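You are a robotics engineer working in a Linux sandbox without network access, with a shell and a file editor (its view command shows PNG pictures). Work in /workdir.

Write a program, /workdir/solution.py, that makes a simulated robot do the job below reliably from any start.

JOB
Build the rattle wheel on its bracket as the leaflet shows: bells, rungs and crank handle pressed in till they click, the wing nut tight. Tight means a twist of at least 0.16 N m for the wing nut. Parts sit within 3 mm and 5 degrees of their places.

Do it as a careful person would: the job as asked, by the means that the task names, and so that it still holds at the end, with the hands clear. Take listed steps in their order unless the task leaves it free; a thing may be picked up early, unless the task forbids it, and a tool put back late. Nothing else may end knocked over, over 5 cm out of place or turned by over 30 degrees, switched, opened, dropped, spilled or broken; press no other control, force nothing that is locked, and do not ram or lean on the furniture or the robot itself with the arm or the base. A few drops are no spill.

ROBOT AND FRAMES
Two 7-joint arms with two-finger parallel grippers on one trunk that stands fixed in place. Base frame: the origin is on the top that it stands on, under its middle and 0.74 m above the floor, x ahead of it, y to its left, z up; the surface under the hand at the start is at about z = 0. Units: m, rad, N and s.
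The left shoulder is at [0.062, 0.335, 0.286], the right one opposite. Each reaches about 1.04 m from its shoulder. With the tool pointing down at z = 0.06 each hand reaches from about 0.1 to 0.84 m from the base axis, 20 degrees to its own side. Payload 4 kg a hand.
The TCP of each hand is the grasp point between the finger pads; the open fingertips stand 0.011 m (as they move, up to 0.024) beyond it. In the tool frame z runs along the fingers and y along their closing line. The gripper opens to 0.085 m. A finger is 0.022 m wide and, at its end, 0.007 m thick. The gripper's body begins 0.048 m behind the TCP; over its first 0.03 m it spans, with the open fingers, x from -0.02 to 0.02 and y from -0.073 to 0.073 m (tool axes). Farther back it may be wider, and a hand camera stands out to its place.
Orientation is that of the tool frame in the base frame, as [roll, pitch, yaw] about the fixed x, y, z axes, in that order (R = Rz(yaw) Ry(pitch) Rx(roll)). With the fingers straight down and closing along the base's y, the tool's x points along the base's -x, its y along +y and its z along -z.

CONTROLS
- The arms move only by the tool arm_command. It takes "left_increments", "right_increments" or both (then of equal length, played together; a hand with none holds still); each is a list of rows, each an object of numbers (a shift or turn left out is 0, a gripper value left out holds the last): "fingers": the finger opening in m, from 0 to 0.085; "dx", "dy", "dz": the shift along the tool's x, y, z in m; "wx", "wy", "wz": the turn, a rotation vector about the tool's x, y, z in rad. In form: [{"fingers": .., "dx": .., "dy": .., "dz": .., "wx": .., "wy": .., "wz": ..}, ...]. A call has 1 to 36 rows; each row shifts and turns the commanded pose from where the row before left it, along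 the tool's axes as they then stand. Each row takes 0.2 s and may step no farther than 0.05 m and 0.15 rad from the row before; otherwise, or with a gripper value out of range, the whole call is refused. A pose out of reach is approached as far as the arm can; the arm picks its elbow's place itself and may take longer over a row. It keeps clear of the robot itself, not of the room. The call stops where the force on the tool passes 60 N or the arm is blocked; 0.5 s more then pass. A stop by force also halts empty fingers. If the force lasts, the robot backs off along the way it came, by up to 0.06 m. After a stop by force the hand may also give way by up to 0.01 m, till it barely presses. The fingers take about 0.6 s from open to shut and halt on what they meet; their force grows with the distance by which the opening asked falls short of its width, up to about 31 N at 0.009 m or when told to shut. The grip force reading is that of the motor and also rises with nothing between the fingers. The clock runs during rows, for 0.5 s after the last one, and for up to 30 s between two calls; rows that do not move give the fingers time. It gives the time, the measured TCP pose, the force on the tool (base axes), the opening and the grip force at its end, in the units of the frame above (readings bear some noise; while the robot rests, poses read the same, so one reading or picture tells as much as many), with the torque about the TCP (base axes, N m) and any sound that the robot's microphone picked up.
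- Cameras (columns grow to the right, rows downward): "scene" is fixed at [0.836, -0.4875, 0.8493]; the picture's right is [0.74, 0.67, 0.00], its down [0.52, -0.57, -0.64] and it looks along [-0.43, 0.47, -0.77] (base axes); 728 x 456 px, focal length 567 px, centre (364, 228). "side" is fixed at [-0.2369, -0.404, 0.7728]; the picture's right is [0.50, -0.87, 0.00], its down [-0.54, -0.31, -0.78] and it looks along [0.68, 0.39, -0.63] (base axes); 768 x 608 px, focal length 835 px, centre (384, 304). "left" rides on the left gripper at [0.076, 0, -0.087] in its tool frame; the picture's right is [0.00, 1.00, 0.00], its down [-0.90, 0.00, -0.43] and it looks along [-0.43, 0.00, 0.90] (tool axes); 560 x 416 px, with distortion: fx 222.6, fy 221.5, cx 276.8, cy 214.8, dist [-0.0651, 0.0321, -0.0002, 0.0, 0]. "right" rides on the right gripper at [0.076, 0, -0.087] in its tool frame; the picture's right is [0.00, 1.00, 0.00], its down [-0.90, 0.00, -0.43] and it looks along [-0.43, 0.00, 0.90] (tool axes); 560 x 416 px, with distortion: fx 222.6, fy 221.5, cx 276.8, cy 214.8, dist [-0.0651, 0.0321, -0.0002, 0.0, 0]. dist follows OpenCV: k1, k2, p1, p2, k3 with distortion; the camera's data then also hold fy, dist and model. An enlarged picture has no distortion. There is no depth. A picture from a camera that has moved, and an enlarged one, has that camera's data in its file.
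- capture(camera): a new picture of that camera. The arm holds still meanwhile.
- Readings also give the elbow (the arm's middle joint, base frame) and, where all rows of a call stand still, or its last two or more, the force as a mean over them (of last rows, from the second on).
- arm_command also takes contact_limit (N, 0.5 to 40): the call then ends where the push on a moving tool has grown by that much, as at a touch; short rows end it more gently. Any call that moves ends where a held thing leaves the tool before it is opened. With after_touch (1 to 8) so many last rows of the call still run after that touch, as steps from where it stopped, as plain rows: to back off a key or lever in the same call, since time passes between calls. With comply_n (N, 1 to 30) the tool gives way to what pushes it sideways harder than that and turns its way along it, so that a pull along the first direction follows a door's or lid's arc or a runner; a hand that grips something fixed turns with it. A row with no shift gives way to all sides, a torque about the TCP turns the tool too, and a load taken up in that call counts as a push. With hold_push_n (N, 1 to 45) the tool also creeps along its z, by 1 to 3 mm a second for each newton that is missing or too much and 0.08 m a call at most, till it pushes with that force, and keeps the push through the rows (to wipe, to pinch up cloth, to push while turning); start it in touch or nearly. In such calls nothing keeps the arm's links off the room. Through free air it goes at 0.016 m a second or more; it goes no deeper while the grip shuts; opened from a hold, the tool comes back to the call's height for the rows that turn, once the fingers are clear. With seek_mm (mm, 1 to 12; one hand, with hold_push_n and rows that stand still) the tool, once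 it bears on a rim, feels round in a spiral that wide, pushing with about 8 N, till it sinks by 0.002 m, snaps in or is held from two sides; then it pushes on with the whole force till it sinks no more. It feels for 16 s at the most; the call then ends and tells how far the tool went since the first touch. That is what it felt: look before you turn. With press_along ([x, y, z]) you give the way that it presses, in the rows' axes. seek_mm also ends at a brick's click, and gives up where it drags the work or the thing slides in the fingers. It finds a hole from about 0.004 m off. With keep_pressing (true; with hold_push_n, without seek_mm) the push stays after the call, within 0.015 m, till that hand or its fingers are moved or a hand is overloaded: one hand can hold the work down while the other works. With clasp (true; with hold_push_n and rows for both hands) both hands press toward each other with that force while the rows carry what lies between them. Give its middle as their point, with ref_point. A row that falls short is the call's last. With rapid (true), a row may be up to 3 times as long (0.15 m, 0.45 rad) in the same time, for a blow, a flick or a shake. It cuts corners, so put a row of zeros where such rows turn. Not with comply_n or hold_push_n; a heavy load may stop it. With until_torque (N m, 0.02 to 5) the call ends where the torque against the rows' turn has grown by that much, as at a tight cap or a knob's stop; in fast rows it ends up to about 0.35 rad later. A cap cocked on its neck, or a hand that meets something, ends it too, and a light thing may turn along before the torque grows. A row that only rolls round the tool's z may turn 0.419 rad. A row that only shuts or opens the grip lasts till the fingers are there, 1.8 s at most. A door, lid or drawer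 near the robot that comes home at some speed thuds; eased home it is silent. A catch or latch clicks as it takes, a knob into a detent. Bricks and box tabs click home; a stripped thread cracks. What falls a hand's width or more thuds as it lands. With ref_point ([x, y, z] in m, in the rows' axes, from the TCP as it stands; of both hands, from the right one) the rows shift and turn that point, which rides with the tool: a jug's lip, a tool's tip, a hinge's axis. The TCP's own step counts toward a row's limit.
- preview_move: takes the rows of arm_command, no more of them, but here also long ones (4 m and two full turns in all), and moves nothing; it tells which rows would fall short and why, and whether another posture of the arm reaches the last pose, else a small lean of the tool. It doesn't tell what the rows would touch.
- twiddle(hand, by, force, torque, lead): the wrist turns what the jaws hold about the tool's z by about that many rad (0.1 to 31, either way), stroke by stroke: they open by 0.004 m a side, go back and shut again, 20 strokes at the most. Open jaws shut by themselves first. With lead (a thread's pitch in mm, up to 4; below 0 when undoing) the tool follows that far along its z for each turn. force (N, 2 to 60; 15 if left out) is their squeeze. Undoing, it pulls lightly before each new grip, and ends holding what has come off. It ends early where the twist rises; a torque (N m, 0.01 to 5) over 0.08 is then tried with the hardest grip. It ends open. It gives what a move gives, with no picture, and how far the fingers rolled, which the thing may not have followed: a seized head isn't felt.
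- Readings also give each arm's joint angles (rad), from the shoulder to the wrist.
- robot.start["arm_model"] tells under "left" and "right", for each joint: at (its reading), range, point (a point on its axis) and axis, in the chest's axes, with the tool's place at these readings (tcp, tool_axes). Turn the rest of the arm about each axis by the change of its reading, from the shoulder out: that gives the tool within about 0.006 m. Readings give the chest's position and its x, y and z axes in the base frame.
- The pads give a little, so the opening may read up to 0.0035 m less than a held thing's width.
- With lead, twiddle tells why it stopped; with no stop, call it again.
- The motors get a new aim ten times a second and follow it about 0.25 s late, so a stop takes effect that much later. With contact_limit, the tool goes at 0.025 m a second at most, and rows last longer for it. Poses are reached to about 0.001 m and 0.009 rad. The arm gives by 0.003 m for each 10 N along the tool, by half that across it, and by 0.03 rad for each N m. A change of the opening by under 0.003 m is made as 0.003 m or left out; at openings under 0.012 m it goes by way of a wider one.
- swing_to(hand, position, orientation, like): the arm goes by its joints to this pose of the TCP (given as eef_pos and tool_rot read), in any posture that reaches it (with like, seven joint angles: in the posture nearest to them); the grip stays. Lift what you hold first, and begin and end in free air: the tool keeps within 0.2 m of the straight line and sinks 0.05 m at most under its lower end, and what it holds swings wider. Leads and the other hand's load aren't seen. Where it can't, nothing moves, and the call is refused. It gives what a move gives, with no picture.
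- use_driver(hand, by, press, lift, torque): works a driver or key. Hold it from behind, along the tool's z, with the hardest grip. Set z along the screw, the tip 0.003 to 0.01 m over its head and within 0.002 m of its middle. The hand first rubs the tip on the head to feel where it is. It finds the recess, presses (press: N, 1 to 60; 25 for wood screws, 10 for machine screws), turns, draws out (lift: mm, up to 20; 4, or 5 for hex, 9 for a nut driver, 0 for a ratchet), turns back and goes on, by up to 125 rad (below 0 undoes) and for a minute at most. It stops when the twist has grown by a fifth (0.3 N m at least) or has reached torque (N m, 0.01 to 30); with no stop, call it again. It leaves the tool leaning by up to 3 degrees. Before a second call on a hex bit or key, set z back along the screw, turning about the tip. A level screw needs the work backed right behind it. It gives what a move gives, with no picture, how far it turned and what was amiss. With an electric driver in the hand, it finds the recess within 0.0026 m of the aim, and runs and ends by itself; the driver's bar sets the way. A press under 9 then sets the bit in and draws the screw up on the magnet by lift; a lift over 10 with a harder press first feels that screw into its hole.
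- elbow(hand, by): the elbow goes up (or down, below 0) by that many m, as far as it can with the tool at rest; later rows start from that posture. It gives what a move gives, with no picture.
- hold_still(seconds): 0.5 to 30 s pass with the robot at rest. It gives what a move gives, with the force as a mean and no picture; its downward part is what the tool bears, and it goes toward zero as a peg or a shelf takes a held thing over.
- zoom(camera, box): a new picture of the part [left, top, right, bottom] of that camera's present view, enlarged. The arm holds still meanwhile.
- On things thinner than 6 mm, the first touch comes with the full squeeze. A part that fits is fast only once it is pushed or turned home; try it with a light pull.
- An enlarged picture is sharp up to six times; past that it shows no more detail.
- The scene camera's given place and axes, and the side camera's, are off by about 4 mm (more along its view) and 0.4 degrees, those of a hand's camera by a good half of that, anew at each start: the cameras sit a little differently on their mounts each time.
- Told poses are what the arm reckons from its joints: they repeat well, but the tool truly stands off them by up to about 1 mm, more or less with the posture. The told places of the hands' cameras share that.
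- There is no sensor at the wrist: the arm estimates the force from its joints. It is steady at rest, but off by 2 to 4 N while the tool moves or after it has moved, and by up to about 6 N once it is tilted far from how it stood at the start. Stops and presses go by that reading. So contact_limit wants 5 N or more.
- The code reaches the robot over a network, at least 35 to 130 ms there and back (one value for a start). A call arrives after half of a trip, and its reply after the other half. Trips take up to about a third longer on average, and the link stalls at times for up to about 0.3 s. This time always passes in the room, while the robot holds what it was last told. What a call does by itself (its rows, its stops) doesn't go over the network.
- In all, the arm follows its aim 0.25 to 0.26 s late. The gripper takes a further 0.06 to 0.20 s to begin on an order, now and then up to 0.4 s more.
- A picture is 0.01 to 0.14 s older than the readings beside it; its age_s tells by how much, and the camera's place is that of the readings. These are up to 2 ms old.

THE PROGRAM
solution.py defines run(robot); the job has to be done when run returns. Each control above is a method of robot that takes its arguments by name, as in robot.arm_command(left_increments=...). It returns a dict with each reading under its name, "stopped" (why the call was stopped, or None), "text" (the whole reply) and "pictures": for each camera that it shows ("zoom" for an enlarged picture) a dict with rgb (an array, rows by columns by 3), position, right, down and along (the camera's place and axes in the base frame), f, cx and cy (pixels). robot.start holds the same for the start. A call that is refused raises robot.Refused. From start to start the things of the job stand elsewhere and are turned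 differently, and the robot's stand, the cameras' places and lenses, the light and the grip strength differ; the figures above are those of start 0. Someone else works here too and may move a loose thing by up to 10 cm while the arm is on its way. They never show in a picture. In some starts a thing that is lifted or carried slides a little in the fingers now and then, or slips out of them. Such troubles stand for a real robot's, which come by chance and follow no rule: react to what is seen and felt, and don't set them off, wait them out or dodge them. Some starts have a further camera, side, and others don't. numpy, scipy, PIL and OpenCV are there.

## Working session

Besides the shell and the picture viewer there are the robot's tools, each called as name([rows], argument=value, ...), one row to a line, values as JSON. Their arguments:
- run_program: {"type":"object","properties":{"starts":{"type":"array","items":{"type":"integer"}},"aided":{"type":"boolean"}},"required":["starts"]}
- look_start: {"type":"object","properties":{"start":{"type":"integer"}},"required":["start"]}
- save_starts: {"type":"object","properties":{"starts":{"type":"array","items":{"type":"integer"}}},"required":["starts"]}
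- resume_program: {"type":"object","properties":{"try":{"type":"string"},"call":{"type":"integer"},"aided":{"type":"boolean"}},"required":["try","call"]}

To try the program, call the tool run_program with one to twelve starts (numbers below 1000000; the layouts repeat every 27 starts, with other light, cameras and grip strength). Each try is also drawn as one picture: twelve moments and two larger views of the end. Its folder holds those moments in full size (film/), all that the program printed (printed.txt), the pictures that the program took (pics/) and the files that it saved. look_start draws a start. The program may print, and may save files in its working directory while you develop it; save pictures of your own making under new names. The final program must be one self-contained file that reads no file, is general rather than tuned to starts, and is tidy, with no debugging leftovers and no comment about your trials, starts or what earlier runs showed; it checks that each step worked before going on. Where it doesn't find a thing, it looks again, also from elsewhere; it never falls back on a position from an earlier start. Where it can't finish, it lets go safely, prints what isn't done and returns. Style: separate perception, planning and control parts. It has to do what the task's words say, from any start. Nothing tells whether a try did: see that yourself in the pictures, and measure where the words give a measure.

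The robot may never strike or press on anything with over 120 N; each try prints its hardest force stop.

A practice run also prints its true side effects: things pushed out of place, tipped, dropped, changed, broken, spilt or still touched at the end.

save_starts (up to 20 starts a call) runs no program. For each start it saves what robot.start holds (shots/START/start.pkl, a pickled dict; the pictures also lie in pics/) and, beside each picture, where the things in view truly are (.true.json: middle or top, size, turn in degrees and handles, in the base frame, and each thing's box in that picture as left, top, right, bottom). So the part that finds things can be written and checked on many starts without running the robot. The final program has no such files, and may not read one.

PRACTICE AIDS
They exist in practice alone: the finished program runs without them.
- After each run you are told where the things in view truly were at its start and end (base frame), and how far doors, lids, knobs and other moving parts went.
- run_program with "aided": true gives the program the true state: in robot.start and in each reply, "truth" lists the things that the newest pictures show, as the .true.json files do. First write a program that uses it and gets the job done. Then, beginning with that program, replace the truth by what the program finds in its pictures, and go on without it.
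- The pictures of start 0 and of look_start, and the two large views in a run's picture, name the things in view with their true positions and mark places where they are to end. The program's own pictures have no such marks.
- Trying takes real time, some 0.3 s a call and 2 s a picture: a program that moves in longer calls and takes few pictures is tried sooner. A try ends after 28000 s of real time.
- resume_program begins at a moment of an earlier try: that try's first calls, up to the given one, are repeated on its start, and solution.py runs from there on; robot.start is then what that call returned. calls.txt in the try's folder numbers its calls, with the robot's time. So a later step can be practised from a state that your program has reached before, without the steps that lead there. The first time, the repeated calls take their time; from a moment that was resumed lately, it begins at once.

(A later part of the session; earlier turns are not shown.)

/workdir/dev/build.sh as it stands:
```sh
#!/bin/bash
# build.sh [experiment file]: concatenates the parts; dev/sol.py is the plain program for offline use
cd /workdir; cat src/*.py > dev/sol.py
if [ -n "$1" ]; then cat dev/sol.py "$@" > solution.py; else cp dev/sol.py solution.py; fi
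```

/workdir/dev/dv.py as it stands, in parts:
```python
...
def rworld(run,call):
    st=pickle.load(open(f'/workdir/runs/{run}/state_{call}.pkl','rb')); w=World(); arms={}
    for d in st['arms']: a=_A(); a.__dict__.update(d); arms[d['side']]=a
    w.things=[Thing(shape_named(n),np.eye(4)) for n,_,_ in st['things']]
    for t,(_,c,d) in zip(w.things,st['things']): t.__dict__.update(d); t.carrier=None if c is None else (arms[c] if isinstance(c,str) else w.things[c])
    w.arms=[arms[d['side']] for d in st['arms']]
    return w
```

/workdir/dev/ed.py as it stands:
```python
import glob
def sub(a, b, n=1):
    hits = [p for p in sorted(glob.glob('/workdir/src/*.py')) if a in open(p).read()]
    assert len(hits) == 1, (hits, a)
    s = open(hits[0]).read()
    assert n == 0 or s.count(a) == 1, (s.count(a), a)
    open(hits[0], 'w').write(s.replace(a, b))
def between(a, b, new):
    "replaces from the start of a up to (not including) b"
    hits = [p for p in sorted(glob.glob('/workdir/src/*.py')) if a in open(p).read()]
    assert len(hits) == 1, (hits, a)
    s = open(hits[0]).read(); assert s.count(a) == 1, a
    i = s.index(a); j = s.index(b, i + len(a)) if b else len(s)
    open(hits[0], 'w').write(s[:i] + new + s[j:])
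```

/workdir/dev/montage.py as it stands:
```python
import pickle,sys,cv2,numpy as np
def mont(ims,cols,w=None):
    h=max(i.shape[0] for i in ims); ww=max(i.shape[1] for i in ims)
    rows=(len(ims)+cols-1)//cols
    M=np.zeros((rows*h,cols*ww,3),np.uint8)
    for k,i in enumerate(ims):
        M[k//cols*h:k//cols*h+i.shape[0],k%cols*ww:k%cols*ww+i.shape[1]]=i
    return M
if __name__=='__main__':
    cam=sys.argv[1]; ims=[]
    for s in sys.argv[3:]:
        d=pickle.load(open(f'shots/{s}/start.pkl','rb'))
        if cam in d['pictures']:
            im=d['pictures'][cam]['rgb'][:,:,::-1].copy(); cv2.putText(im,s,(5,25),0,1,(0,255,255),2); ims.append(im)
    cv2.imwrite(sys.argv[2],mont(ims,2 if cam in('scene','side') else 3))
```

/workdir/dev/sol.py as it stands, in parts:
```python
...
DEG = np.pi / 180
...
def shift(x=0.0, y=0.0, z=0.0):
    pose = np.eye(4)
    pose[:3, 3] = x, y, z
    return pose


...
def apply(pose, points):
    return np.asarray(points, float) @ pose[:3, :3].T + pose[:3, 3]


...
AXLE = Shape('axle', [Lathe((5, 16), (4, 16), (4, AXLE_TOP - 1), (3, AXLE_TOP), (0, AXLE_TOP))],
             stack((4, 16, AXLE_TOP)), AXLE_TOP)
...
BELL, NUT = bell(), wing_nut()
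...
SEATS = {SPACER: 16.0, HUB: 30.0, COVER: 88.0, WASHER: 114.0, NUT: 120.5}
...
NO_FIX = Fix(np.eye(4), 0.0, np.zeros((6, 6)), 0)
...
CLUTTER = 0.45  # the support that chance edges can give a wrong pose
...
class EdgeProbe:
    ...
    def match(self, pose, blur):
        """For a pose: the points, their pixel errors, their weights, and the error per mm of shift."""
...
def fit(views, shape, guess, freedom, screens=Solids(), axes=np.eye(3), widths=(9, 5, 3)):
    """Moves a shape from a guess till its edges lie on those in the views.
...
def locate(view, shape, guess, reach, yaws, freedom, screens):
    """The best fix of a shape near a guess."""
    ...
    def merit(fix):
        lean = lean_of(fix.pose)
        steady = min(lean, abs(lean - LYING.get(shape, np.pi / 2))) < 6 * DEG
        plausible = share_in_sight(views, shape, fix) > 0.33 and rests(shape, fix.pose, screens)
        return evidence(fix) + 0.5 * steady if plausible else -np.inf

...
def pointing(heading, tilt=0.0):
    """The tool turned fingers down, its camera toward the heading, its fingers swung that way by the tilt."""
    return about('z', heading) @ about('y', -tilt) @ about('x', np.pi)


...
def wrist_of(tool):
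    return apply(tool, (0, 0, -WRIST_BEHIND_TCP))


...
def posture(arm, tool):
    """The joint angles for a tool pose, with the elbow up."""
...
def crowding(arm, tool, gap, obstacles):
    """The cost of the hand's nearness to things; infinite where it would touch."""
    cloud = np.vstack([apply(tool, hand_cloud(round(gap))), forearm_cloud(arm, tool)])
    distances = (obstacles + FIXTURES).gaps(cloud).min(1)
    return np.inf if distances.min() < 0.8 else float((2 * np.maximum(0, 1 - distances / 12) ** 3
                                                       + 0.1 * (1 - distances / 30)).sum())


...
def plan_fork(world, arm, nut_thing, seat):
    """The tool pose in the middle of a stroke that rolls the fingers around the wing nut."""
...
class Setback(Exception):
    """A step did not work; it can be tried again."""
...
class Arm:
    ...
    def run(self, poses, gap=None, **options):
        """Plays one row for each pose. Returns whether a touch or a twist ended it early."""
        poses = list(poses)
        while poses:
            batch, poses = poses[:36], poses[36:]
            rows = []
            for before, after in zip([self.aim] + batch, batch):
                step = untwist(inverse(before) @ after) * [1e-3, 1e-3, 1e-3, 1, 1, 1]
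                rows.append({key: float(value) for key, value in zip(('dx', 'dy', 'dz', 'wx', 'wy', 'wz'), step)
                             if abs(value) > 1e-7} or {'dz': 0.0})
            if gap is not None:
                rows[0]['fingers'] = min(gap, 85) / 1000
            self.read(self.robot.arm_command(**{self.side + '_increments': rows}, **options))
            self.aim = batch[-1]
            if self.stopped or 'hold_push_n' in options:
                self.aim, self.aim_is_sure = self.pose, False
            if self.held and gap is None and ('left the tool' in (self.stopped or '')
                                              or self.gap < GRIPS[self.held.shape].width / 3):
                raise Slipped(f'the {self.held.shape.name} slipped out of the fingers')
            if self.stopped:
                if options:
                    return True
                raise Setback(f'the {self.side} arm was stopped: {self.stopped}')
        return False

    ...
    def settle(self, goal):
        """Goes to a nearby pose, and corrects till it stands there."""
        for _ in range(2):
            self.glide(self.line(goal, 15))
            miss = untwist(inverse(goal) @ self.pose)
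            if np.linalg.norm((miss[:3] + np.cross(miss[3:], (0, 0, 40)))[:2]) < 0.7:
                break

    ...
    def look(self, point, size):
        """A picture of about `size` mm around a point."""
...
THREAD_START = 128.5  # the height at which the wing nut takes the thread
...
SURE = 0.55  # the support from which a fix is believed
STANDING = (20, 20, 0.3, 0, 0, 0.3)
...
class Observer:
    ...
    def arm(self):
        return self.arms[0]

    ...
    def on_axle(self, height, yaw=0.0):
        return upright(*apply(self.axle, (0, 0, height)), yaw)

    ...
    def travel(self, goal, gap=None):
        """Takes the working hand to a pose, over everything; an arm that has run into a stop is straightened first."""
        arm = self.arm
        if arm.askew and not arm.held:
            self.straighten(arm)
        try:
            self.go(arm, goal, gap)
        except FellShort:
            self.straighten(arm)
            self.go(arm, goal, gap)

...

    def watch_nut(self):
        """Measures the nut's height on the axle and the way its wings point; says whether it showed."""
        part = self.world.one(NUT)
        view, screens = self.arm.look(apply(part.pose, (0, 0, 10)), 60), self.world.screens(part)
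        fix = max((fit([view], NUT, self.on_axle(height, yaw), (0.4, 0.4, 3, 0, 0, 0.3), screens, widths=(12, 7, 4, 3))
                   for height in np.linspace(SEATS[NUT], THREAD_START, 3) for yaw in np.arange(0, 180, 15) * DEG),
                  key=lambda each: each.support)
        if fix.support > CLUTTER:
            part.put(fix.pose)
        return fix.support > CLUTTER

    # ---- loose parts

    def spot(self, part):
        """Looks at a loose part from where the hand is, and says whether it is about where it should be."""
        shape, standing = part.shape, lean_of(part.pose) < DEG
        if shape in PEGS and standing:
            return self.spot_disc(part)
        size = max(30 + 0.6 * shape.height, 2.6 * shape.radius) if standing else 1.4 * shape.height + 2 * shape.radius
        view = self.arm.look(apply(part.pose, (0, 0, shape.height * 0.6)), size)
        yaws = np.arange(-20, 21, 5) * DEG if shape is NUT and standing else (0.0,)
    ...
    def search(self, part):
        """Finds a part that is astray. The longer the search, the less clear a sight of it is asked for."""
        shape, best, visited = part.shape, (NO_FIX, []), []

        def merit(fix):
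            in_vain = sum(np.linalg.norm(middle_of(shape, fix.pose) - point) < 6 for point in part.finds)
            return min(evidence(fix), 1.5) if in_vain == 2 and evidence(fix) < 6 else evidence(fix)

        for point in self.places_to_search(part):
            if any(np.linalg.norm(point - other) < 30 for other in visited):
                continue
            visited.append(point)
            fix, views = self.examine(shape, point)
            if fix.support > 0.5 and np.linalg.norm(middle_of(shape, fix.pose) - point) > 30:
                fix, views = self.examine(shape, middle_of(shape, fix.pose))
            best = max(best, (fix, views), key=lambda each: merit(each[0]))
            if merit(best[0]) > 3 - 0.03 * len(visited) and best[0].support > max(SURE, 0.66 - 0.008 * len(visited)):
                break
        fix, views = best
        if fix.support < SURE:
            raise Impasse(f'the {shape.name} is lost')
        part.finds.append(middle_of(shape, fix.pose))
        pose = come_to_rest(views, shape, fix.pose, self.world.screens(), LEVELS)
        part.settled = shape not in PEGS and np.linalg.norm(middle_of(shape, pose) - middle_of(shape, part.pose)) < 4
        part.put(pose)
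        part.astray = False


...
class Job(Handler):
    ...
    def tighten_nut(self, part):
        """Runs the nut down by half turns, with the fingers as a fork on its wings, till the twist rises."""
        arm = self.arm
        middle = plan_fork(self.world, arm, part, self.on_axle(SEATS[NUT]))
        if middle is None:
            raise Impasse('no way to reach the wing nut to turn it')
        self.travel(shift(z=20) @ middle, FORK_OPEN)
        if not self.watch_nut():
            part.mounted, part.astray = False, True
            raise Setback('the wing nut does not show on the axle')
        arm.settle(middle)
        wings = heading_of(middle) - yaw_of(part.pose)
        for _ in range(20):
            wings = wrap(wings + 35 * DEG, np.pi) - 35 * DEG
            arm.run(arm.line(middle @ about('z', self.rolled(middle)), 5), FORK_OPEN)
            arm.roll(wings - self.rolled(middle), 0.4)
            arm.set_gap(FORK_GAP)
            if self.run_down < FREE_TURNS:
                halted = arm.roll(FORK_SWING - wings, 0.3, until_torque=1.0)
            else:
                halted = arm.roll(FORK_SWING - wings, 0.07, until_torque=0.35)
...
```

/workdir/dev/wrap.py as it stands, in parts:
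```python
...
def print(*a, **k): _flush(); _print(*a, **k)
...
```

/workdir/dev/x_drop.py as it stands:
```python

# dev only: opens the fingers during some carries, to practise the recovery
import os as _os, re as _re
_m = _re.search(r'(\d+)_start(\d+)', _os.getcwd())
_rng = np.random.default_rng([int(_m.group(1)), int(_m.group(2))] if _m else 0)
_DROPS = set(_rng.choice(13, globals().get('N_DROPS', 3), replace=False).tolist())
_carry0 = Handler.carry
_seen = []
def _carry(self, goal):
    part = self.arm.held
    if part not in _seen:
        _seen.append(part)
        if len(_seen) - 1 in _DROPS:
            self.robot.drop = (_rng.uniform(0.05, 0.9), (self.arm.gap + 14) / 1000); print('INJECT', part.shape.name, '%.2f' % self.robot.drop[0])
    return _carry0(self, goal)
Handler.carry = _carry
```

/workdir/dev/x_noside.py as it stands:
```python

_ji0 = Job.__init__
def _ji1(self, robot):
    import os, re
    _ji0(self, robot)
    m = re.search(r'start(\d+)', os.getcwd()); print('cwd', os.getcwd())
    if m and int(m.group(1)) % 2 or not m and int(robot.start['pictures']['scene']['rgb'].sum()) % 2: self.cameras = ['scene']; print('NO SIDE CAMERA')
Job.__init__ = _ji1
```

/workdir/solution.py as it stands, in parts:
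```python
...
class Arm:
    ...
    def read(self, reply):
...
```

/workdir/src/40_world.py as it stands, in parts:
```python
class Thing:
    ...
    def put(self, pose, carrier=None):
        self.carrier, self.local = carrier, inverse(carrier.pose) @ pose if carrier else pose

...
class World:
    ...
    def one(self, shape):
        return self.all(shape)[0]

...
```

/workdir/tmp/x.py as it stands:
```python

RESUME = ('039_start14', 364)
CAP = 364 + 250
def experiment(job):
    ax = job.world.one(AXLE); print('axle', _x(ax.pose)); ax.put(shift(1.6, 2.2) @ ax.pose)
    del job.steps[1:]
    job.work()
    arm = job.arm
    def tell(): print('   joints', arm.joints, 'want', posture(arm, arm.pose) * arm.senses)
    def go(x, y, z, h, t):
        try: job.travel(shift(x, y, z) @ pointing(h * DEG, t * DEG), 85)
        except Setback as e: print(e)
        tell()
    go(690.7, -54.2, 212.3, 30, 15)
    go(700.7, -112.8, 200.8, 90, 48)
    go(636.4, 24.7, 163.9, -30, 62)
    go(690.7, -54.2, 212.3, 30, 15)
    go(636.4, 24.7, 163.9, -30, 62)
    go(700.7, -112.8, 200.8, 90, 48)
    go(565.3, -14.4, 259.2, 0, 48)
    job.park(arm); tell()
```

```bash
cd /workdir; grep -n "blocked" runs/044_start14/out.txt | cut -c1-250; awk '/^  #/{n=substr($1,2)+0} n>=455 && n<=540' runs/044_start14/out.txt | grep '^  #\|^wing' | cut -c1-150 | head -60; grep -n "def plan_way" -B22 -A48 src/50_planning.py; grep -n "def plan_views" -A26 src/50_planning.py
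```

```text
128:  #489 1000s r (775.9 -344.7 257.8 h58 t68.9) n27  F[-0.7, -1.9, -0.1] Tz0.20 g85.5 q3 -1.07 q5 -0.25 q7 1.40 stopped in row 23 (right hand): the arm was blocked; the commanded pose is now the measured one ['stops so far: 1']
129:wing nut tight: the right arm was stopped: stopped in row 23 (right hand): the arm was blocked; the commanded pose is now the measured one
  #455 777s r (566.4 -11.3 262.3 h0 t48.1) n19  F[0.0, -0.8, -1.3] Tz0.16 g85.1 q3 0.86 q5 0.52 q7 -1.23  
  #457 779s r (660.4 -36.2 245.5 h30 t15.2) n7  F[0.3, -1.0, -1.4] Tz0.22 g85.1 q3 -0.24 q5 0.16 q7 -0.02  
  #459 782s r (702.6 -109.8 201.9 h90 t48.1) n13  F[-0.9, -0.7, -0.6] Tz0.00 g85.1 q3 -0.95 q5 0.01 q7 1.45  
  #461 818s r (639.3 34.5 141.3 h-30 t61.8) n24  F[1.5, -1.8, -2.8] Tz0.18 g85.1 q3 1.22 q5 -0.11 q7 -1.45  
  #463 824s r (326.4 -443.5 431.7 h100 t0.0) n22  F[0.6, 1.3, -0.7] Tz0.00 g85.1 q3 0.35 q5 0.02 q7 2.12  
  #464 825s r swing_to (376.9 -444.8 429.9 h100 t-0.2) n0  F[-0.4, -0.9, -1.2] Tz0.07 g85.1 q3 0.03 q5 0.00 q7 2.10  
  #465 830s r (694.4 -43.4 211.5 h30 t15.3) n17  F[-0.4, 0.1, -1.8] Tz0.13 g85.1 q3 0.08 q5 -0.10 q7 0.16  
  #467 832s r (686.1 -106.2 166.6 h60 t47.8) n7  F[-1.1, -0.2, -1.4] Tz0.00 g85.1 q3 -0.87 q5 -0.08 q7 1.12  
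  #469 865s r (565.2 -16.1 257.9 h0 t47.9) n16  F[0.9, -1.1, -0.9] Tz0.13 g85.1 q3 0.95 q5 0.34 q7 -1.07  
  #471 867s r (658.9 -39.8 242.2 h30 t15.1) n7  F[-0.5, -1.0, -1.8] Tz-0.04 g85.1 q3 -0.10 q5 0.06 q7 0.05  
  #473 870s r (701.1 -112.6 199.0 h90 t48.1) n13  F[-0.8, -1.3, -0.3] Tz0.01 g85.1 q3 -0.82 q5 -0.13 q7 1.52  
  #475 907s r (707.0 -260.5 235.0 h-90 t-8.0) n31  F[-1.1, 0.7, -2.0] Tz0.09 g85.1 q3 0.37 q5 -0.43 q7 -1.50  
  #477 911s r (659.1 -263.3 295.4 h0 t15.2) n16  F[-0.2, 0.1, -0.9] Tz0.03 g85.1 q3 0.15 q5 -0.05 q7 -0.07  
  #479 916s r (693.3 -241.2 232.5 h120 t-21.9) n21  F[0.7, -1.0, 0.2] Tz-0.01 g85.1 q3 -0.08 q5 0.45 q7 1.66  
  #481 952s r (682.1 -224.8 201.0 h-60 t-7.9) n28  F[-0.5, -0.6, -1.9] Tz0.06 g85.1 q3 0.17 q5 -0.26 q7 -1.08  
  #483 956s r (623.1 -203.2 196.9 h0 t15.0) n16  F[-0.5, 0.4, -2.2] Tz0.12 g85.1 q3 0.02 q5 0.07 q7 -0.29  
  #485 960s r (669.9 -177.9 135.1 h90 t-22.0) n17  F[-0.3, 1.0, -2.1] Tz0.01 g85.1 q3 -0.17 q5 0.49 q7 1.04  
  #487 994s r (801.5 -225.6 183.2 h-0 t15.0) n20  F[-0.3, -1.1, -2.5] Tz0.26 g85.1 q3 -0.09 q5 0.13 q7 -0.20  
  #489 1000s r (775.9 -344.7 257.8 h58 t68.9) n27  F[-0.7, -1.9, -0.1] Tz0.20 g85.5 q3 -1.07 q5 -0.25 q7 1.40 stopped in row 23 (right hand): the arm 
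wing nut tight: the right arm was stopped: stopped in row 23 (right hand): the arm was blocked; the commanded pose is now the measured one
  #490 1000s r (776.2 -344.4 259.4 h58 t69.8) n1  F[-0.7, -1.8, 0.4] Tz0.22 g85.1 q3 -1.09 q5 -0.25 q7 1.43  ['stops so far: 1']
  #491 1003s r (775.1 -345.1 302.5 h58 t69.8) n6 contact=20 F[-0.8, -1.6, -0.2] Tz0.08 g85.1 q3 -1.09 q5 -0.26 q7 1.37  ['stops so far: 1']
  #492 1007s r (629.2 -85.7 232.3 h104 t11.6) n18  F[-0.7, -1.0, -0.8] Tz0.09 g85.1 q3 -0.72 q5 0.35 q7 1.24  ['stops so far: 1']
  #496 1012s r (566.3 -11.9 259.9 h0 t48.2) n19  F[0.3, -2.3, -1.8] Tz0.28 g85.1 q3 0.87 q5 0.50 q7 -1.22  ['stops so far: 1']
  #498 1014s r (660.4 -36.9 243.6 h30 t14.9) n7  F[0.7, -3.1, -1.6] Tz0.21 g85.1 q3 -0.24 q5 0.17 q7 -0.02  ['stops so far: 1']
  #500 1018s r (702.3 -110.1 200.0 h90 t48.1) n13  F[1.7, -1.7, -2.0] Tz0.32 g85.1 q3 -0.96 q5 0.02 q7 1.44  ['stops so far: 1']
  #502 1055s r (646.4 -48.0 217.9 h-90 t-22.2) n33  F[-0.2, 1.0, -0.4] Tz0.01 g85.1 q3 0.12 q5 -0.48 q7 -1.69  ['stops so far: 1']
  #504 1060s r (604.5 -46.2 209.3 h30 t15.1) n21  F[-0.4, 0.3, -0.1] Tz0.02 g85.1 q3 -0.16 q5 0.11 q7 -0.03  ['stops so far: 1']
  #506 1065s r (624.7 -9.9 218.2 h150 t-21.9) n21  F[0.0, -0.7, -2.5] Tz0.04 g85.1 q3 -0.39 q5 0.68 q7 1.66  ['stops so far: 1']
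  #508 1100s r (232.6 13.2 184.1 h30 t14.8) n21  F[-0.2, 0.0, -2.7] Tz0.02 g85.1 q3 0.07 q5 0.25 q7 -0.89  ['stops so far: 1']
  #510 1102s r (287.1 58.0 121.4 h60 t-21.9) n7  F[1.0, 0.5, 0.3] Tz0.02 g85.1 q3 -0.23 q5 0.14 q7 -0.12  ['stops so far: 1']
  #512 1105s r (252.8 49.6 121.1 h150 t-21.9) n13  F[-0.1, 0.1, -1.5] Tz0.07 g85.1 q3 -0.49 q5 0.74 q7 0.69  ['stops so far: 1']
  #514 1143s r (718.5 -159.2 150.1 h-54 t60.1) n36  F[1.1, -1.4, -1.2] Tz0.05 g85.1 q3 1.08 q5 0.05 q7 -1.58  ['stops so far: 1']
  #515 1144s r (731.4 -164.8 150.8 h-60 t62.2) n2  F[1.3, 0.7, -1.8] Tz-0.19 g85.1 q3 1.09 q5 0.04 q7 -1.62  ['stops so far: 1']
  #517 1146s r (701.6 -211.5 175.7 h-30 t48.2) n5  F[1.4, -0.3, -1.7] Tz-0.09 g85.1 q3 0.90 q5 0.15 q7 -1.16  ['stops so far: 1']
  #519 1148s r (739.4 -259.9 289.1 h0 t15.0) n7  F[2.1, -0.5, -0.8] Tz0.15 g85.1 q3 0.02 q5 0.01 q7 -0.11  ['stops so far: 1']
  #521 1182s r (711.8 -400.0 70.7 h30 t48.1) n20  F[0.0, -0.2, -2.4] Tz0.15 g85.1 q3 -0.85 q5 0.04 q7 1.08  ['stops so far: 1']
  #523 1190s r (757.7 -417.7 95.7 h60 t31.9) n32  F[1.3, -2.8, -1.8] Tz0.29 g85.1 q3 -0.78 q5 0.19 q7 1.28  ['stops so far: 1']
  #525 1195s r (741.3 -446.1 44.3 h60 t62.2) n23  F[-0.7, -1.3, -3.2] Tz0.09 g85.1 q3 -1.04 q5 -0.03 q7 1.75  ['stops so far: 1']
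  #527 1229s r (327.2 -443.3 430.7 h100 t-0.1) n17  F[-0.1, -0.1, -0.9] Tz0.04 g85.1 q3 -1.21 q5 -0.10 q7 2.32  ['stops so far: 1']
  #528 1234s r swing_to (377.1 -444.1 429.7 h100 t0.2) n0  F[-0.9, -0.9, -0.4] Tz0.12 g85.1 q3 -0.02 q5 0.00 q7 2.09  ['stops so far: 1']
  #531 1240s r (625.6 -34.0 121.9 h-60 t-21.8) n27  F[0.0, -0.5, 0.4] Tz0.13 g85.1 q3 0.11 q5 -0.47 q7 -1.20  ['stops so far: 1']
  #533 1244s r (570.1 -36.3 114.1 h30 t15.3) n20  F[-0.1, -1.0, -1.2] Tz0.13 g85.1 q3 -0.05 q5 0.05 q7 -0.04  ['stops so far: 1']
  #535 1246s r (610.8 -15.7 124.3 h60 t-8.1) n6  F[1.7, -1.1, -0.1] Tz-0.01 g85.1 q3 -0.14 q5 0.18 q7 0.44  ['stops so far: 1']
  #537 1281s r (701.8 -128.4 121.1 h-90 t-21.9) n22  F[-0.9, 0.0, -1.2] Tz0.03 g85.1 q3 0.04 q5 -0.45 q7 -1.54  ['stops so far: 1']
  #539 1286s r (660.6 -126.5 113.9 h30 t15.0) n21  F[-1.4, -0.3, -1.2] Tz0.09 g85.1 q3 -0.23 q5 0.16 q7 0.11  ['stops so far: 1']
436-    lean = untwist(inverse(about('z', turn) @ start) @ goal)[3:]
437-    pose = about('z', turn * share) @ start @ twist(np.r_[0, 0, 0, lean * share])
438-    pose[:3, 3] = start[:3, 3] + (goal[:3, 3] - start[:3, 3]) * share
439-    return pose
440-
441-
442-def eased(arm, tool, most):
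443-    """A passing tool pose, swung by up to `most` if that keeps the wrist in reach and from flipping over."""
444-    side = unit(np.cross((0, 0, 1), wrist_of(tool) - arm.shoulder))
445-
446-    def swung(angle):
447-        return twist(np.r_[tool[:3, 3], side * angle]) @ shift(*-tool[:3, 3]) @ tool
448-
449-    def cost(angle):
450-        reach = np.linalg.norm(wrist_of(swung(angle)) - arm.shoulder)
451-        swivel, bend = posture(arm, swung(angle))[4:6]
452-        return (0.3 * abs(angle) + max(0, reach - LONGEST_REACH, SHORTEST_REACH - reach) / 100
453-                + max(0, 0.5 - bend * np.cos(swivel) - 0.5 * (bend * np.sin(swivel)) ** 2))
454-
455-    return swung(min(np.linspace(-most, most, 41), key=cost)) if cost(0) > 0 else tool
456-
457-
458:def plan_way(world, arm, goal, gap, held):
459-    """Tool poses from where the arm is to over the goal, lifted just enough to pass over everything."""
460-    start = arm.aim
461-    turn = roll_of(arm, goal) - roll_of(arm, start) + wrap(
462-        bearing(wrist_of(goal) - arm.shoulder) - bearing(wrist_of(start) - arm.shoulder))
463-    lean = np.linalg.norm(untwist(inverse(about('z', turn) @ start) @ goal)[3:])
464-    count = int(max(np.linalg.norm(goal[:3, 3] - start[:3, 3]) / 12, (abs(turn) + lean) / 0.07)) + 1
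465-    cloud = np.vstack([hand_cloud(round(gap)), hand_cloud(round(arm.gap))]
466-                      + ([apply(held.local, held.shape.cloud)] if held else []))
467-    heights = HeightMap(world.apart_from(held))
468-
469-    def lifted(poses):
470-        lifts = [heights.lift_needed(np.vstack([apply(pose, cloud), forearm_cloud(arm, pose)])) for pose in poses]
471-        taut = np.array(lifts)
472-        for i, j in itertools.combinations(range(count + 1), 2):
473-            taut[i:j + 1] = np.maximum(taut[i:j + 1], np.linspace(lifts[i], lifts[j], j - i + 1))
474-        return [shift(z=lift) @ pose for lift, pose in zip(taut, poses)]
475-
476-    way = lifted([between(start, goal, turn, share) for share in np.linspace(0, 1, count + 1)])
477-    return lifted([eased(arm, pose, min(0.06 * min(k, count - k), 0.8)) for k, pose in enumerate(way)])
478-
479-
394:def plan_views(world, arm, point):
395-    """Up to three tool poses from which the camera sees a point, from well-spread directions."""
396-    obstacles, screens = world.obstacles(), world.screens()
397-    around = point + 8 * unit(np.array(list(itertools.product((-1, 0, 1), (-1, 0, 1), (0, 1)))))
398-    options = []
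399-    for heading, tilt in itertools.product(HEADINGS[::2], np.array([-22, -8, 15, 32, 48, 62]) * DEG):
400-        for distance in (210, 280):
401-            tool = shift(*point) @ pointing(heading, tilt) @ shift(0.27 * distance - 76, 0, 87 - 0.96 * distance)
402-            cost, eye = strain(arm, tool), (tool @ CAMERA_MOUNT)[:3, 3]
403-            if np.isfinite(cost) and posture(arm, tool)[5] > 0.6 and crowding(arm, tool, 85, obstacles) < 0.5:
404-                options.append((cost + abs(tilt - 15 * DEG) + 0.3 * abs(roll_of(arm, tool))
405-                                + 6 * screens.hide(eye, around).mean(), tool, unit(eye - point)))
406-                break
407-    chosen = []
408-    while len(chosen) < min(3, len(options)):
409-        chosen.append(min(options, key=lambda option: option[0] + sum(
410-            5 * max(0.0, 1 - np.linalg.norm(option[2] - other[2]) / 0.8) ** 2 for other in chosen)))
411-    return sorted((option[1] for option in chosen), key=lambda tool: roll_of(arm, tool))
412-
413-
414-class HeightMap:
415-    """How high things stand at and near each spot of the table."""
416-    CELL, CORNER, MARGIN = 3.0, np.array([-300.0, -1200.0]), 12.0
417-
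418-    def __init__(self, things):
419-        self.heights = np.zeros((600, 800), np.float32)
420-        for thing in things:
```

```bash
cd /workdir; grep -h "find_part wing" runs/04[2-4]*/out.txt runs/03*/out.txt | sed 's/ *find_part wing nut pic//' | awk '{print}' | cut -c1-120 | sort -t' ' -k1,1 | awk '{for(i=1;i<=NF;i++) if($i=="sup") s=$(i+1); if (s>0.5) print}' | head -40
cat > tmp/t.py <<'EOF'
import sys,re; sys.path.insert(0,'/workdir/dev')
from dv import *
w=rworld('039_start14',364); arm=w.arms[0]
for l in open('runs/044_start14/out.txt'):
    m=re.match(r'\s+#(\d+) \S+ r \((\S+) (\S+) (\S+) h(\S+) t(\S+)\) .*g85.* q3 (\S+) q5 (\S+)',l)
    if m and 455<=int(m.group(1))<=560:
        x,y,z,h,t,q3,q5=map(float,m.groups()[1:])
        p=posture(arm,shift(x,y,z)@pointing(h*DEG,t*DEG))
        print(m.group(1),'h%.0f t%.0f'%(h,t),'swivel %.2f bend %.2f'%(p[4],p[5]),'q3',q3,'q5',q5,'reach %.0f'%np.linalg.norm(wrist_of(shift(x,y,z)@pointing(h*DEG,t*DEG))-arm.shoulder))
EOF
python3 tmp/t.py | awk 'NR%1==0' | head -48
```

```text
[10, 11, 12] at [702. -12. 138.] -> (700.5 -14.9 127.1 y-0.7 l1.0) sup 0.63 n422 ev 3.7 29.7s
[13, 14, 15] at [667. -16. 104.] -> (700.8 -15.1 128.5 y-0.8 l1.4) sup 0.71 n494 ev 5.8 36.4s
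[16, 17, 18] at [701. -15. 138.] -> (700.6 -15.3 127.4 y179.3 l0.3) sup 0.64 n418 ev 4.0 32.5s
[173, 174, 175] at [618. -65.  26.] -> (618.1 -64.6 20.0 y76.3 l1.4) sup 0.65 n406 ev 4.1 14.7s
[28, 29, 30] at [702. -12. 138.] -> (700.6 -15.5 128.0 y150.8 l2.1) sup 0.62 n423 ev 3.6 30.3s
[31, 32, 33] at [735. -21. 104.] -> (700.9 -14.8 127.0 y150.5 l0.1) sup 0.65 n497 ev 4.4 29.2s
[34, 35, 36] at [701. -15. 136.] -> (700.6 -15.5 127.4 y150.8 l2.4) sup 0.60 n405 ev 3.0 29.5s
[37, 38, 39] at [ 706. -264.  119.] -> (670.9 -201.6 11.9 y-1.8 l10.7) sup 0.51 n172 ev 0.8 33.1s
[47, 48, 49] at [702. -12. 138.] -> (702.0 -15.8 129.4 y150.7 l5.7) sup 0.60 n430 ev 3.1 37.8s
[90, 91, 92] at [702. -12. 138.] -> (700.4 -15.0 128.0 y105.0 l1.1) sup 0.71 n411 ev 5.3 34.0s
455 h0 t48 swivel 1.20 bend 0.65 q3 0.86 q5 0.52 reach 464
457 h30 t15 swivel -0.02 bend 1.13 q3 -0.24 q5 0.16 reach 646
459 h90 t48 swivel -0.87 bend 1.34 q3 -0.95 q5 0.01 reach 657
461 h-30 t62 swivel 1.22 bend 1.21 q3 1.22 q5 -0.11 reach 612
463 h100 t0 swivel -0.00 bend 1.68 q3 0.35 q5 0.02 reach 540
465 h30 t15 swivel -0.03 bend 1.11 q3 0.08 q5 -0.1 reach 659
467 h60 t48 swivel -1.25 bend 0.71 q3 -0.87 q5 -0.08 reach 523
469 h0 t48 swivel 1.22 bend 0.64 q3 0.95 q5 0.34 reach 459
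471 h30 t15 swivel -0.02 bend 1.12 q3 -0.1 q5 0.06 reach 642
473 h90 t48 swivel -0.87 bend 1.34 q3 -0.82 q5 -0.13 reach 655
475 h-90 t-8 swivel -0.14 bend 1.57 q3 0.37 q5 -0.43 reach 699
477 h0 t15 swivel 0.04 bend 1.14 q3 0.15 q5 -0.05 reach 609
479 h120 t-22 swivel 0.39 bend 1.32 q3 -0.08 q5 0.45 reach 653
481 h-60 t-8 swivel -0.13 bend 1.53 q3 0.17 q5 -0.26 reach 687
483 h0 t15 swivel 0.09 bend 0.84 q3 0.02 q5 0.07 reach 545
485 h90 t-22 swivel 0.35 bend 1.50 q3 -0.17 q5 0.49 reach 684
487 h-0 t15 swivel 0.04 bend 1.24 q3 -0.09 q5 0.13 reach 701
489 h58 t69 swivel -1.30 bend 1.28 q3 -1.07 q5 -0.25 reach 626
490 h58 t70 swivel -1.32 bend 1.29 q3 -1.09 q5 -0.25 reach 626
491 h58 t70 swivel -1.30 bend 1.31 q3 -1.09 q5 -0.26 reach 632
492 h104 t12 swivel -0.20 bend 1.43 q3 -0.72 q5 0.35 reach 665
496 h0 t48 swivel 1.22 bend 0.65 q3 0.87 q5 0.5 reach 463
498 h30 t15 swivel -0.02 bend 1.14 q3 -0.24 q5 0.17 reach 647
500 h90 t48 swivel -0.87 bend 1.34 q3 -0.96 q5 0.02 reach 657
502 h-90 t-22 swivel -0.39 bend 1.26 q3 0.12 q5 -0.48 reach 651
504 h30 t15 swivel -0.01 bend 0.92 q3 -0.16 q5 0.11 reach 582
506 h150 t-22 swivel 0.38 bend 1.21 q3 -0.39 q5 0.68 reach 643
508 h30 t15 swivel 0.28 bend 0.65 q3 0.07 q5 0.25 reach 381
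510 h60 t-22 swivel 0.00 bend 1.39 q3 -0.23 q5 0.14 reach 583
512 h150 t-22 swivel 0.46 bend 0.94 q3 -0.49 q5 0.74 reach 468
514 h-54 t60 swivel 1.11 bend 1.32 q3 1.08 q5 0.05 reach 639
515 h-60 t62 swivel 1.08 bend 1.46 q3 1.09 q5 0.04 reach 674
517 h-30 t48 swivel 1.26 bend 0.73 q3 0.9 q5 0.15 reach 514
519 h0 t15 swivel 0.03 bend 1.31 q3 0.02 q5 0.01 reach 678
521 h30 t48 swivel -1.67 bend 0.63 q3 -0.85 q5 0.04 reach 490
523 h60 t32 swivel -0.61 bend 1.13 q3 -0.78 q5 0.19 reach 663
525 h60 t62 swivel -1.16 bend 1.30 q3 -1.04 q5 -0.03 reach 656
527 h100 t-0 swivel 0.00 bend 1.68 q3 -1.21 q5 -0.1 reach 540
531 h-60 t-22 swivel -0.38 bend 1.36 q3 0.11 q5 -0.47 reach 669
533 h30 t15 swivel 0.00 bend 0.62 q3 -0.05 q5 0.05 reach 527
535 h60 t-8 swivel 0.07 bend 1.51 q3 -0.14 q5 0.18 reach 692
537 h-90 t-22 swivel -0.41 bend 1.21 q3 0.04 q5 -0.45 reach 662
539 h30 t15 swivel -0.08 bend 0.74 q3 -0.23 q5 0.16 reach 574
541 h150 t-22 swivel 0.42 bend 0.93 q3 -0.45 q5 0.82 reach 616
543 h-30 t62 swivel 1.13 bend 1.35 q3 1.09 q5 -0.03 reach 686
544 h-30 t62 swivel 1.13 bend 1.35 q3 1.09 q5 -0.03 reach 686
546 h30 t15 swivel 0.02 bend 1.09 q3 -0.02 q5 0.03 reach 665
548 h60 t32 swivel -0.61 bend 0.64 q3 -0.47 q5 -0.04 reach 565
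```

```bash
cd /workdir; cat > tmp/e.py <<'EOF'
import sys; sys.path.insert(0,'/workdir/dev')
from ed import *
sub("""            if np.isfinite(cost) and posture(arm, tool)[5] > 0.6 and crowding(arm, tool, 85, obstacles) < 0.5:
""","""            swivel, bend = posture(arm, tool)[4:6]
            if np.isfinite(cost) and abs(swivel) < 0.7 and bend > 0.6 and crowding(arm, tool, 85, obstacles) < 0.5:
""")
sub("""            if merit(best[0]) > 3 - 0.03 * len(visited) and best[0].support > max(SURE, 0.66 - 0.008 * len(visited)):
""","""            if merit(best[0]) > 3 - 0.03 * len(visited) and best[0].support > max(SURE, clear - 0.008 * len(visited)):
""")
sub("""        shape, best, visited = part.shape, (NO_FIX, []), []
""","""        shape, best, visited = part.shape, (NO_FIX, []), []
        clear = 0.6 if shape is NUT else 0.66  # the shiny nut never shows all its edges
""")
sub("""                raise Setback(f'the {self.side} arm was stopped: {self.stopped}')
""","""                trouble = FellShort if 'blocked' in self.stopped else Setback
                raise trouble(f'the {self.side} arm was stopped: {self.stopped}')
""")
between("""    def watch_nut(self):""","""    # ---- loose parts""",'''    def watch_nut(self):
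        """Measures the nut's height on the axle and the way its wings point; says whether it showed.

        A nut that shows a little aside tells where the axle's tip truly is.
        """
        part, yaws = self.world.one(NUT), np.arange(0, 180, 15) * DEG
        view, screens = self.arm.look(apply(part.pose, (0, 0, 10)), 60), self.world.screens(part)
        fix = max((fit([view], NUT, self.on_axle(height, yaw), (0.4, 0.4, 3, 0, 0, 0.3), screens, widths=(12, 7, 4, 3))
                   for height in np.linspace(SEATS[NUT], THREAD_START, 3) for yaw in yaws),
                  key=lambda each: each.support)
        if fix.support < SURE:
            aside = locate(view, NUT, part.pose, 5, yaws, STANDING, screens)
            if aside.support > max(SURE, fix.support + 0.1):
                fix = aside
                self.world.one(AXLE).put(shift(*(fix.pose - self.axle)[:2, 3]) @ self.axle)
        if fix.support > CLUTTER:
            part.put(fix.pose)
        return fix.support > CLUTTER

''')
sub("""        if not self.watch_nut():
            part.mounted, part.astray = False, True
            raise Setback('the wing nut does not show on the axle')
        arm.settle(middle)
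""","""        if not self.watch_nut():
            part.mounted, part.astray = False, True
            raise Setback('the wing nut does not show on the axle')
        middle = shift(*(self.axle - planned_for)[:2, 3]) @ middle
        arm.settle(middle)
""")
sub("""        arm = self.arm
        middle = plan_fork(""","""        arm, planned_for = self.arm, self.axle
        middle = plan_fork(""")
EOF
python3 tmp/e.py; grep -n "def put" -A8 src/40_world.py; grep -n "def pose" -A6 src/40_world.py; dev/build.sh tmp/x.py dev/wrap.py; awk 'length>120' src/*.py
```

```text
12:    def put(self, pose, carrier=None):
13-        self.carrier, self.local = carrier, inverse(carrier.pose) @ pose if carrier else pose
14-
15-    @property
16-    def pose(self):
17-        return self.carrier.pose @ self.local if self.carrier else self.local
18-
19-    def rides_on(self, other):
20-        return self is other or isinstance(self.carrier, Thing) and self.carrier.rides_on(other)
16:    def pose(self):
17-        return self.carrier.pose @ self.local if self.carrier else self.local
18-
19-    def rides_on(self, other):
20-        return self is other or isinstance(self.carrier, Thing) and self.carrier.rides_on(other)
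21-
22-
```

resume_program(try="039_start14", call=364, aided=true)

```text
start 14: the program ran to its end; ended at 769 s after 99 calls; force stops 0; side effects: none; picture: runs/045_start14/film.png
truly, at the start (base frame, m): axle spacer middle [0.577, 0.025, 0.027], turned 95.0 degrees; hub disc middle [0.84, 0.07, 0.029], turned -97.0 degrees; cover disc middle [0.932, -0.098, 0.013], turned -51.0 degrees; nylon washer middle [0.527, 0.021, 0.029], turned 95.0 degrees; spool rung middle [0.585, -0.075, 0.037], turned 95.0 degrees; spool rung middle [0.589, -0.125, 0.037], turned 95.0 degrees; spool rung middle [0.535, -0.079, 0.037], turned 95.0 degrees; spool rung middle [0.539, -0.129, 0.037], turned 95.0 degrees; spool rung middle [0.485, -0.083, 0.037], turned 95.0 degrees; spool rung middle [0.49, -0.133, 0.037], turned 95.0 degrees; brass bell middle [0.581, -0.025, 0.034], turned 95.0 degrees; brass bell middle [0.531, -0.029, 0.034], turned 95.0 degrees; crank handle middle [0.481, -0.033, 0.035], turned 95.0 degrees; wing nut middle [0.477, 0.017, 0.03], turned -95.0 degrees; rattle wheel leaflet middle [0.749, -0.295, 0.133], turned 179.0 degrees; parts holder middle [0.533, -0.054, 0.016], turned -175.0 degrees
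truly, at the end (base frame, m): hub disc middle [0.7, -0.014, 0.059], turned -179.0 degrees; cover disc middle [0.7, -0.014, 0.101], turned 180.0 degrees; nylon washer middle [0.7, -0.014, 0.117], turned 90.0 degrees; spool rung middle [0.721, 0.024, 0.066], turned -76.0 degrees; spool rung middle [0.744, -0.014, 0.066], turned -89.0 degrees; spool rung middle [0.677, 0.023, 0.066], turned -91.0 degrees; spool rung middle [0.678, -0.053, 0.066], turned -75.0 degrees; spool rung middle [0.722, -0.052, 0.066], turned -164.0 degrees; spool rung middle [0.656, -0.015, 0.066], turned -135.0 degrees; brass bell middle [0.722, -0.001, 0.056], turned -150.0 degrees; crank handle middle [0.481, -0.033, 0.035], turned 95.0 degrees; wing nut middle [0.7, -0.015, 0.13], turned -118.0 degrees
axle (700.6 -14.5 0.0 y-90.0 l0.0)

['== done wing nut tight call 453 left 0 t 726.2 real 158']
```

```bash
cd /workdir; W=150 dev/lg 045_start14 376 412 | grep -v "n2  F\|n10  F"; tail -32 runs/045_start14/out.txt | cut -c1-160
```

```text
  #377 558s r (701.4 -11.9 159.2 h60 t9.8) n3 contact=8 F[-0.8, -1.5, -1.3] Tz0.13 g17.1 q7 0.90 TOUCH3 
  #380 562s r (702.8 -11.6 165.7 h-0 t9.7) n4  F[-0.7, -0.3, -3.0] Tz0.03 g17.1 q7 -0.18  
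  #381 565s r (702.1 -13.3 163.4 h60 t10.0) n12  F[-1.2, -0.1, -1.8] Tz0.09 g17.1 q7 0.89  
  #383 567s r (700.8 -13.5 157.5 h60 t9.9) n2 contact=8 F[-0.2, -1.3, 4.3] Tz0.00 g17.1 q7 0.90  
  #386 573s r (701.5 -14.3 157.6 h-0 t9.9) n6  F[1.9, -2.4, -7.8] Tz0.00 g17.1 q7 -0.18  
  #387 574s r (701.4 -14.3 157.6 h-0 t9.9) n3  F[0.2, -3.5, -0.7] Tz0.00 g17.1 q7 -0.17  
  #388 575s r (700.1 -11.6 157.3 h-0 t9.9) n1  F[-0.5, 0.0, -0.6] Tz0.10 g48.3 q7 -0.17  
  #389 577s r (699.7 -13.8 169.7 h27 t6.9) n7  F[0.5, -0.2, -0.7] Tz0.03 g48.3 q7 0.27  
    fit wing nut pic[6] (702.3 -11.9 121.1 y14.2 l0.0) sup 0.33 n336 d[ 0.2  0.3  0.6  0.   0.  -0.8] best of 36, first 0.24
    locate wing nut pic[6] (700.5 -14.2 129.3 y-178.6 l0.0) sup 0.72 n348 d[1.6 1.9 0.8 0.  0.  1.5]
  #391 579s r (698.3 -15.1 149.5 h27 t6.9) n3  F[0.8, -0.8, -1.3] Tz0.14 g48.3 q7 0.30  
  #392 580s r (698.1 -15.1 149.4 h27 t6.9) n1  F[0.7, -0.6, -1.5] Tz0.15 g48.3 q7 0.30  
  #394 582s r (698.3 -15.6 149.2 h2 t7.3) n1  F[0.3, 0.6, 0.5] Tz0.11 g21.3 q7 -0.12  
  #395 584s r (699.0 -15.3 149.9 h-79 t-7.3) n5 until_t=1.0 F[0.9, 1.4, -2.4] Tz0.05 g21.7 q7 -1.48  
  #396 585s r (698.4 -15.4 149.3 h-79 t-7.3) n1  F[0.5, -0.7, -2.2] Tz0.04 g48.3 q7 -1.48  
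  #398 590s r (698.6 -15.5 149.8 h132 t-7.1) n1  F[-1.7, -1.6, -0.9] Tz-0.03 g20.5 q7 1.58  
  #399 594s r (698.7 -15.3 149.7 h-78 t-7.4) n13 until_t=1.0 F[-0.9, 1.5, 0.1] Tz0.03 g20.9 q7 -1.56  
  #400 595s r (698.8 -15.4 149.6 h-78 t-7.4) n1  F[-0.1, 0.3, 0.1] Tz0.05 g47.5 q7 -1.56  
  #402 600s r (698.4 -15.1 149.7 h132 t-7.2) n1  F[0.8, -0.3, -2.3] Tz0.03 g20.9 q7 1.58  
  #403 604s r (698.4 -14.7 150.3 h-79 t-7.4) n13 until_t=1.0 F[-0.1, 1.2, -1.0] Tz0.01 g20.9 q7 -1.56  
  #404 605s r (698.2 -15.7 149.6 h-79 t-7.3) n1  F[-1.1, -0.4, -1.1] Tz0.05 g47.9 q7 -1.56  
  #406 610s r (698.9 -15.7 149.9 h132 t-7.3) n1  F[0.2, -0.8, -2.7] Tz-0.01 g20.9 q7 1.58  
  #407 614s r (699.0 -14.9 149.8 h-79 t-7.4) n13 until_t=1.0 F[0.0, 0.8, -0.7] Tz0.10 g21.3 q7 -1.56  
  #408 615s r (698.3 -15.8 149.9 h-79 t-7.3) n1  F[0.7, -0.3, -2.4] Tz0.07 g47.9 q7 -1.55  
  #410 620s r (698.9 -15.4 149.9 h132 t-7.3) n1  F[0.1, -1.2, -1.7] Tz0.02 g21.3 q7 1.59  
  #411 624s r (698.6 -15.0 149.6 h-78 t-7.3) n13 until_t=1.0 F[-0.8, -2.0, -2.6] Tz0.05 g21.7 q7 -1.58  
  #412 625s r (698.5 -15.3 149.1 h-78 t-7.2) n1  F[-1.8, -0.7, -2.1] Tz0.02 g48.3 q7 -1.57  
  #441 704s r (698.3 -15.4 149.1 h-78 t-7.3) n1  F[-0.3, 0.3, -0.1] Tz0.08 g47.9 q3 -0.24 q5 0.22 q7 -1.90  
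  #442 708s r (698.9 -15.1 149.4 h132 t-7.2) n10  F[0.1, -0.3, -1.9] Tz0.07 g47.9 q3 -0.97 q5 0.90 q7 1.55  
  #443 709s r (698.1 -15.4 149.2 h132 t-7.2) n1  F[1.0, 0.1, -1.4] Tz0.10 g21.3 q3 -0.97 q5 0.90 q7 1.55  
  #444 716s r (698.7 -16.4 149.8 h28 t6.8) n36 until_t=0.35 F[0.6, -0.2, -1.2] Tz0.24 g20.5 q3 -0.74 q5 0.68 q7 -0.21 stopped in row 28 (right hand): the torque
  #445 718s r hold_still (698.7 -16.3 149.8 h28 t6.8) n0 seconds=0.5 F[0.2, -0.6, -1.6] Tz0.21 g20.1 q3 -0.75 q5 0.68 q7 -0.20  
  #446 720s r (698.9 -16.0 150.0 h24 t6.8) n1 until_t=1.0 F[0.8, 0.1, -1.2] Tz0.30 g22.8 q3 -0.73 q5 0.67 q7 -0.27 stopped in row 1 (right hand): the held thing
  #447 721s r hold_still (698.8 -16.4 149.9 h24 t6.8) n0 seconds=0.5 F[1.4, -0.8, -2.0] Tz0.25 g22.8 q3 -0.73 q5 0.67 q7 -0.27  
  #448 722s r (698.7 -16.7 150.0 h24 t6.3) n1 until_t=1.0 F[1.9, -1.8, -0.6] Tz0.89 g21.7 q3 -0.74 q5 0.66 q7 -0.25 stopped in row 1 (right hand): the torque gr
  #449 723s r hold_still (699.0 -16.1 150.7 h23 t6.3) n0 seconds=0.5 F[0.4, -1.6, 1.7] Tz0.91 g22.0 q3 -0.73 q5 0.66 q7 -0.26  
  #450 724s r (698.3 -16.6 149.6 h32 t6.3) n2 until_t=1.0 F[-0.5, -0.4, -0.6] Tz0.14 g21.3 q3 -0.74 q5 0.67 q7 -0.11 stopped in row 2 (right hand): the held thi
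  #451 725s r (698.4 -16.8 149.3 h32 t6.3) n1  F[-1.4, -1.3, -0.6] Tz0.08 g47.9 q3 -0.74 q5 0.67 q7 -0.11  
  #452 726s r (698.4 -16.4 170.1 h32 t6.3) n4  F[0.9, -0.3, -1.7] Tz-0.08 g47.9 q3 -0.74 q5 0.66 q7 -0.09  
    fit wing nut pic[7] (701.4 -14.8 122.6 y61.4 l0.0) sup 0.77 n331 d[-0.2 -1.1  2.1  0.   0.   1.4] best of 36, first 0.44
== done wing nut tight call 453 left 0 t 726.2 real 158
  #454 728s r (690.9 -54.7 212.0 h30 t15.0) n3  F[-0.2, -0.1, -1.7] Tz0.06 g85.1 q3 -0.78 q5 0.65 q7 -0.21  
   joints [ 0.1   0.92 -0.78  0.97  0.65  1.19 -0.21] want [ 0.4   0.81  0.    0.96 -0.03  1.1   0.13]
  #455 732s r (700.5 -113.7 200.1 h90 t48.0) n13  F[-0.9, 0.0, -1.5] Tz0.00 g85.1 q3 -1.43 q5 0.54 q7 1.18  
   joints [-0.41  1.33 -1.43  0.95  0.54  1.21  1.18] want [-0.01  0.98  0.    0.96 -0.87  1.33  1.86]
  #456 736s r (327.9 -444.8 430.7 h100 t0.4) n17  F[-0.4, -0.8, -2.1] Tz0.00 g85.1 q3 -2.00 q5 0.53 q7 1.40  
  #457 742s r swing_to (377.0 -444.6 429.5 h100 t-0.1) n0  F[-1.2, 0.5, 0.5] Tz-0.05 g84.7 q3 -0.12 q5 0.01 q7 2.09  
  #458 748s r (635.8 25.6 164.4 h-30 t62.1) n26  F[0.8, -0.6, -1.9] Tz0.08 g84.7 q3 1.11 q5 0.09 q7 -1.55  
   joints [ 1.45  1.25  1.11  1.28  0.09  0.78 -1.55] want [ 0.97  1.02  0.    1.24  1.22  1.21 -2.17]
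  #459 751s r (690.9 -54.6 212.6 h30 t14.6) n12  F[-0.9, -0.5, -1.0] Tz0.12 g84.7 q3 -0.26 q5 0.19 q7 0.02  
   joints [ 0.28  0.82 -0.26  0.97  0.19  1.11  0.02] want [ 0.4   0.82  0.    0.95 -0.03  1.12  0.13]
  #460 754s r (636.9 24.8 164.2 h-30 t61.9) n11  F[2.0, -1.3, -2.9] Tz0.01 g85.1 q3 1.07 q5 0.14 q7 -1.58  
   joints [ 1.43  1.23  1.07  1.28  0.14  0.79 -1.58] want [ 0.96  1.02  0.    1.23  1.22  1.21 -2.16]
  #461 760s r (700.9 -112.5 200.6 h90 t48.0) n25  F[-0.8, 0.6, -1.9] Tz-0.05 g84.7 q3 -1.07 q5 0.14 q7 1.38  
   joints [-0.37  1.19 -1.07  0.95  0.14  1.15  1.38] want [-0.01  0.98  0.    0.95 -0.87  1.34  1.86]
  #462 764s r (565.2 -13.9 260.0 h0 t47.9) n18  F[-1.2, -0.8, 0.0] Tz0.12 g85.1 q3 0.93 q5 0.38 q7 -1.10  
   joints [ 1.48  0.56  0.93  1.85  0.38  0.3  -1.1 ] want [ 0.85  0.44  0.    1.81  1.21  0.64 -1.79]
  #463 769s r (325.9 -443.5 431.4 h100 t0.0) n17  F[1.0, -0.6, -0.3] Tz0.00 g85.1 q3 0.37 q5 0.03 q7 2.12  
   joints [ 0.   -0.07  0.37  1.52  0.03  1.68  2.12] want [-0.39 -0.05  0.    1.51 -0.    1.68  2.13]
```

```bash
cd /workdir; dev/build.sh dev/x_noside.py dev/x_drop.py dev/wrap.py; python3 -c "import ast;ast.parse(open('solution.py').read())"
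```

```text
(no output)
```

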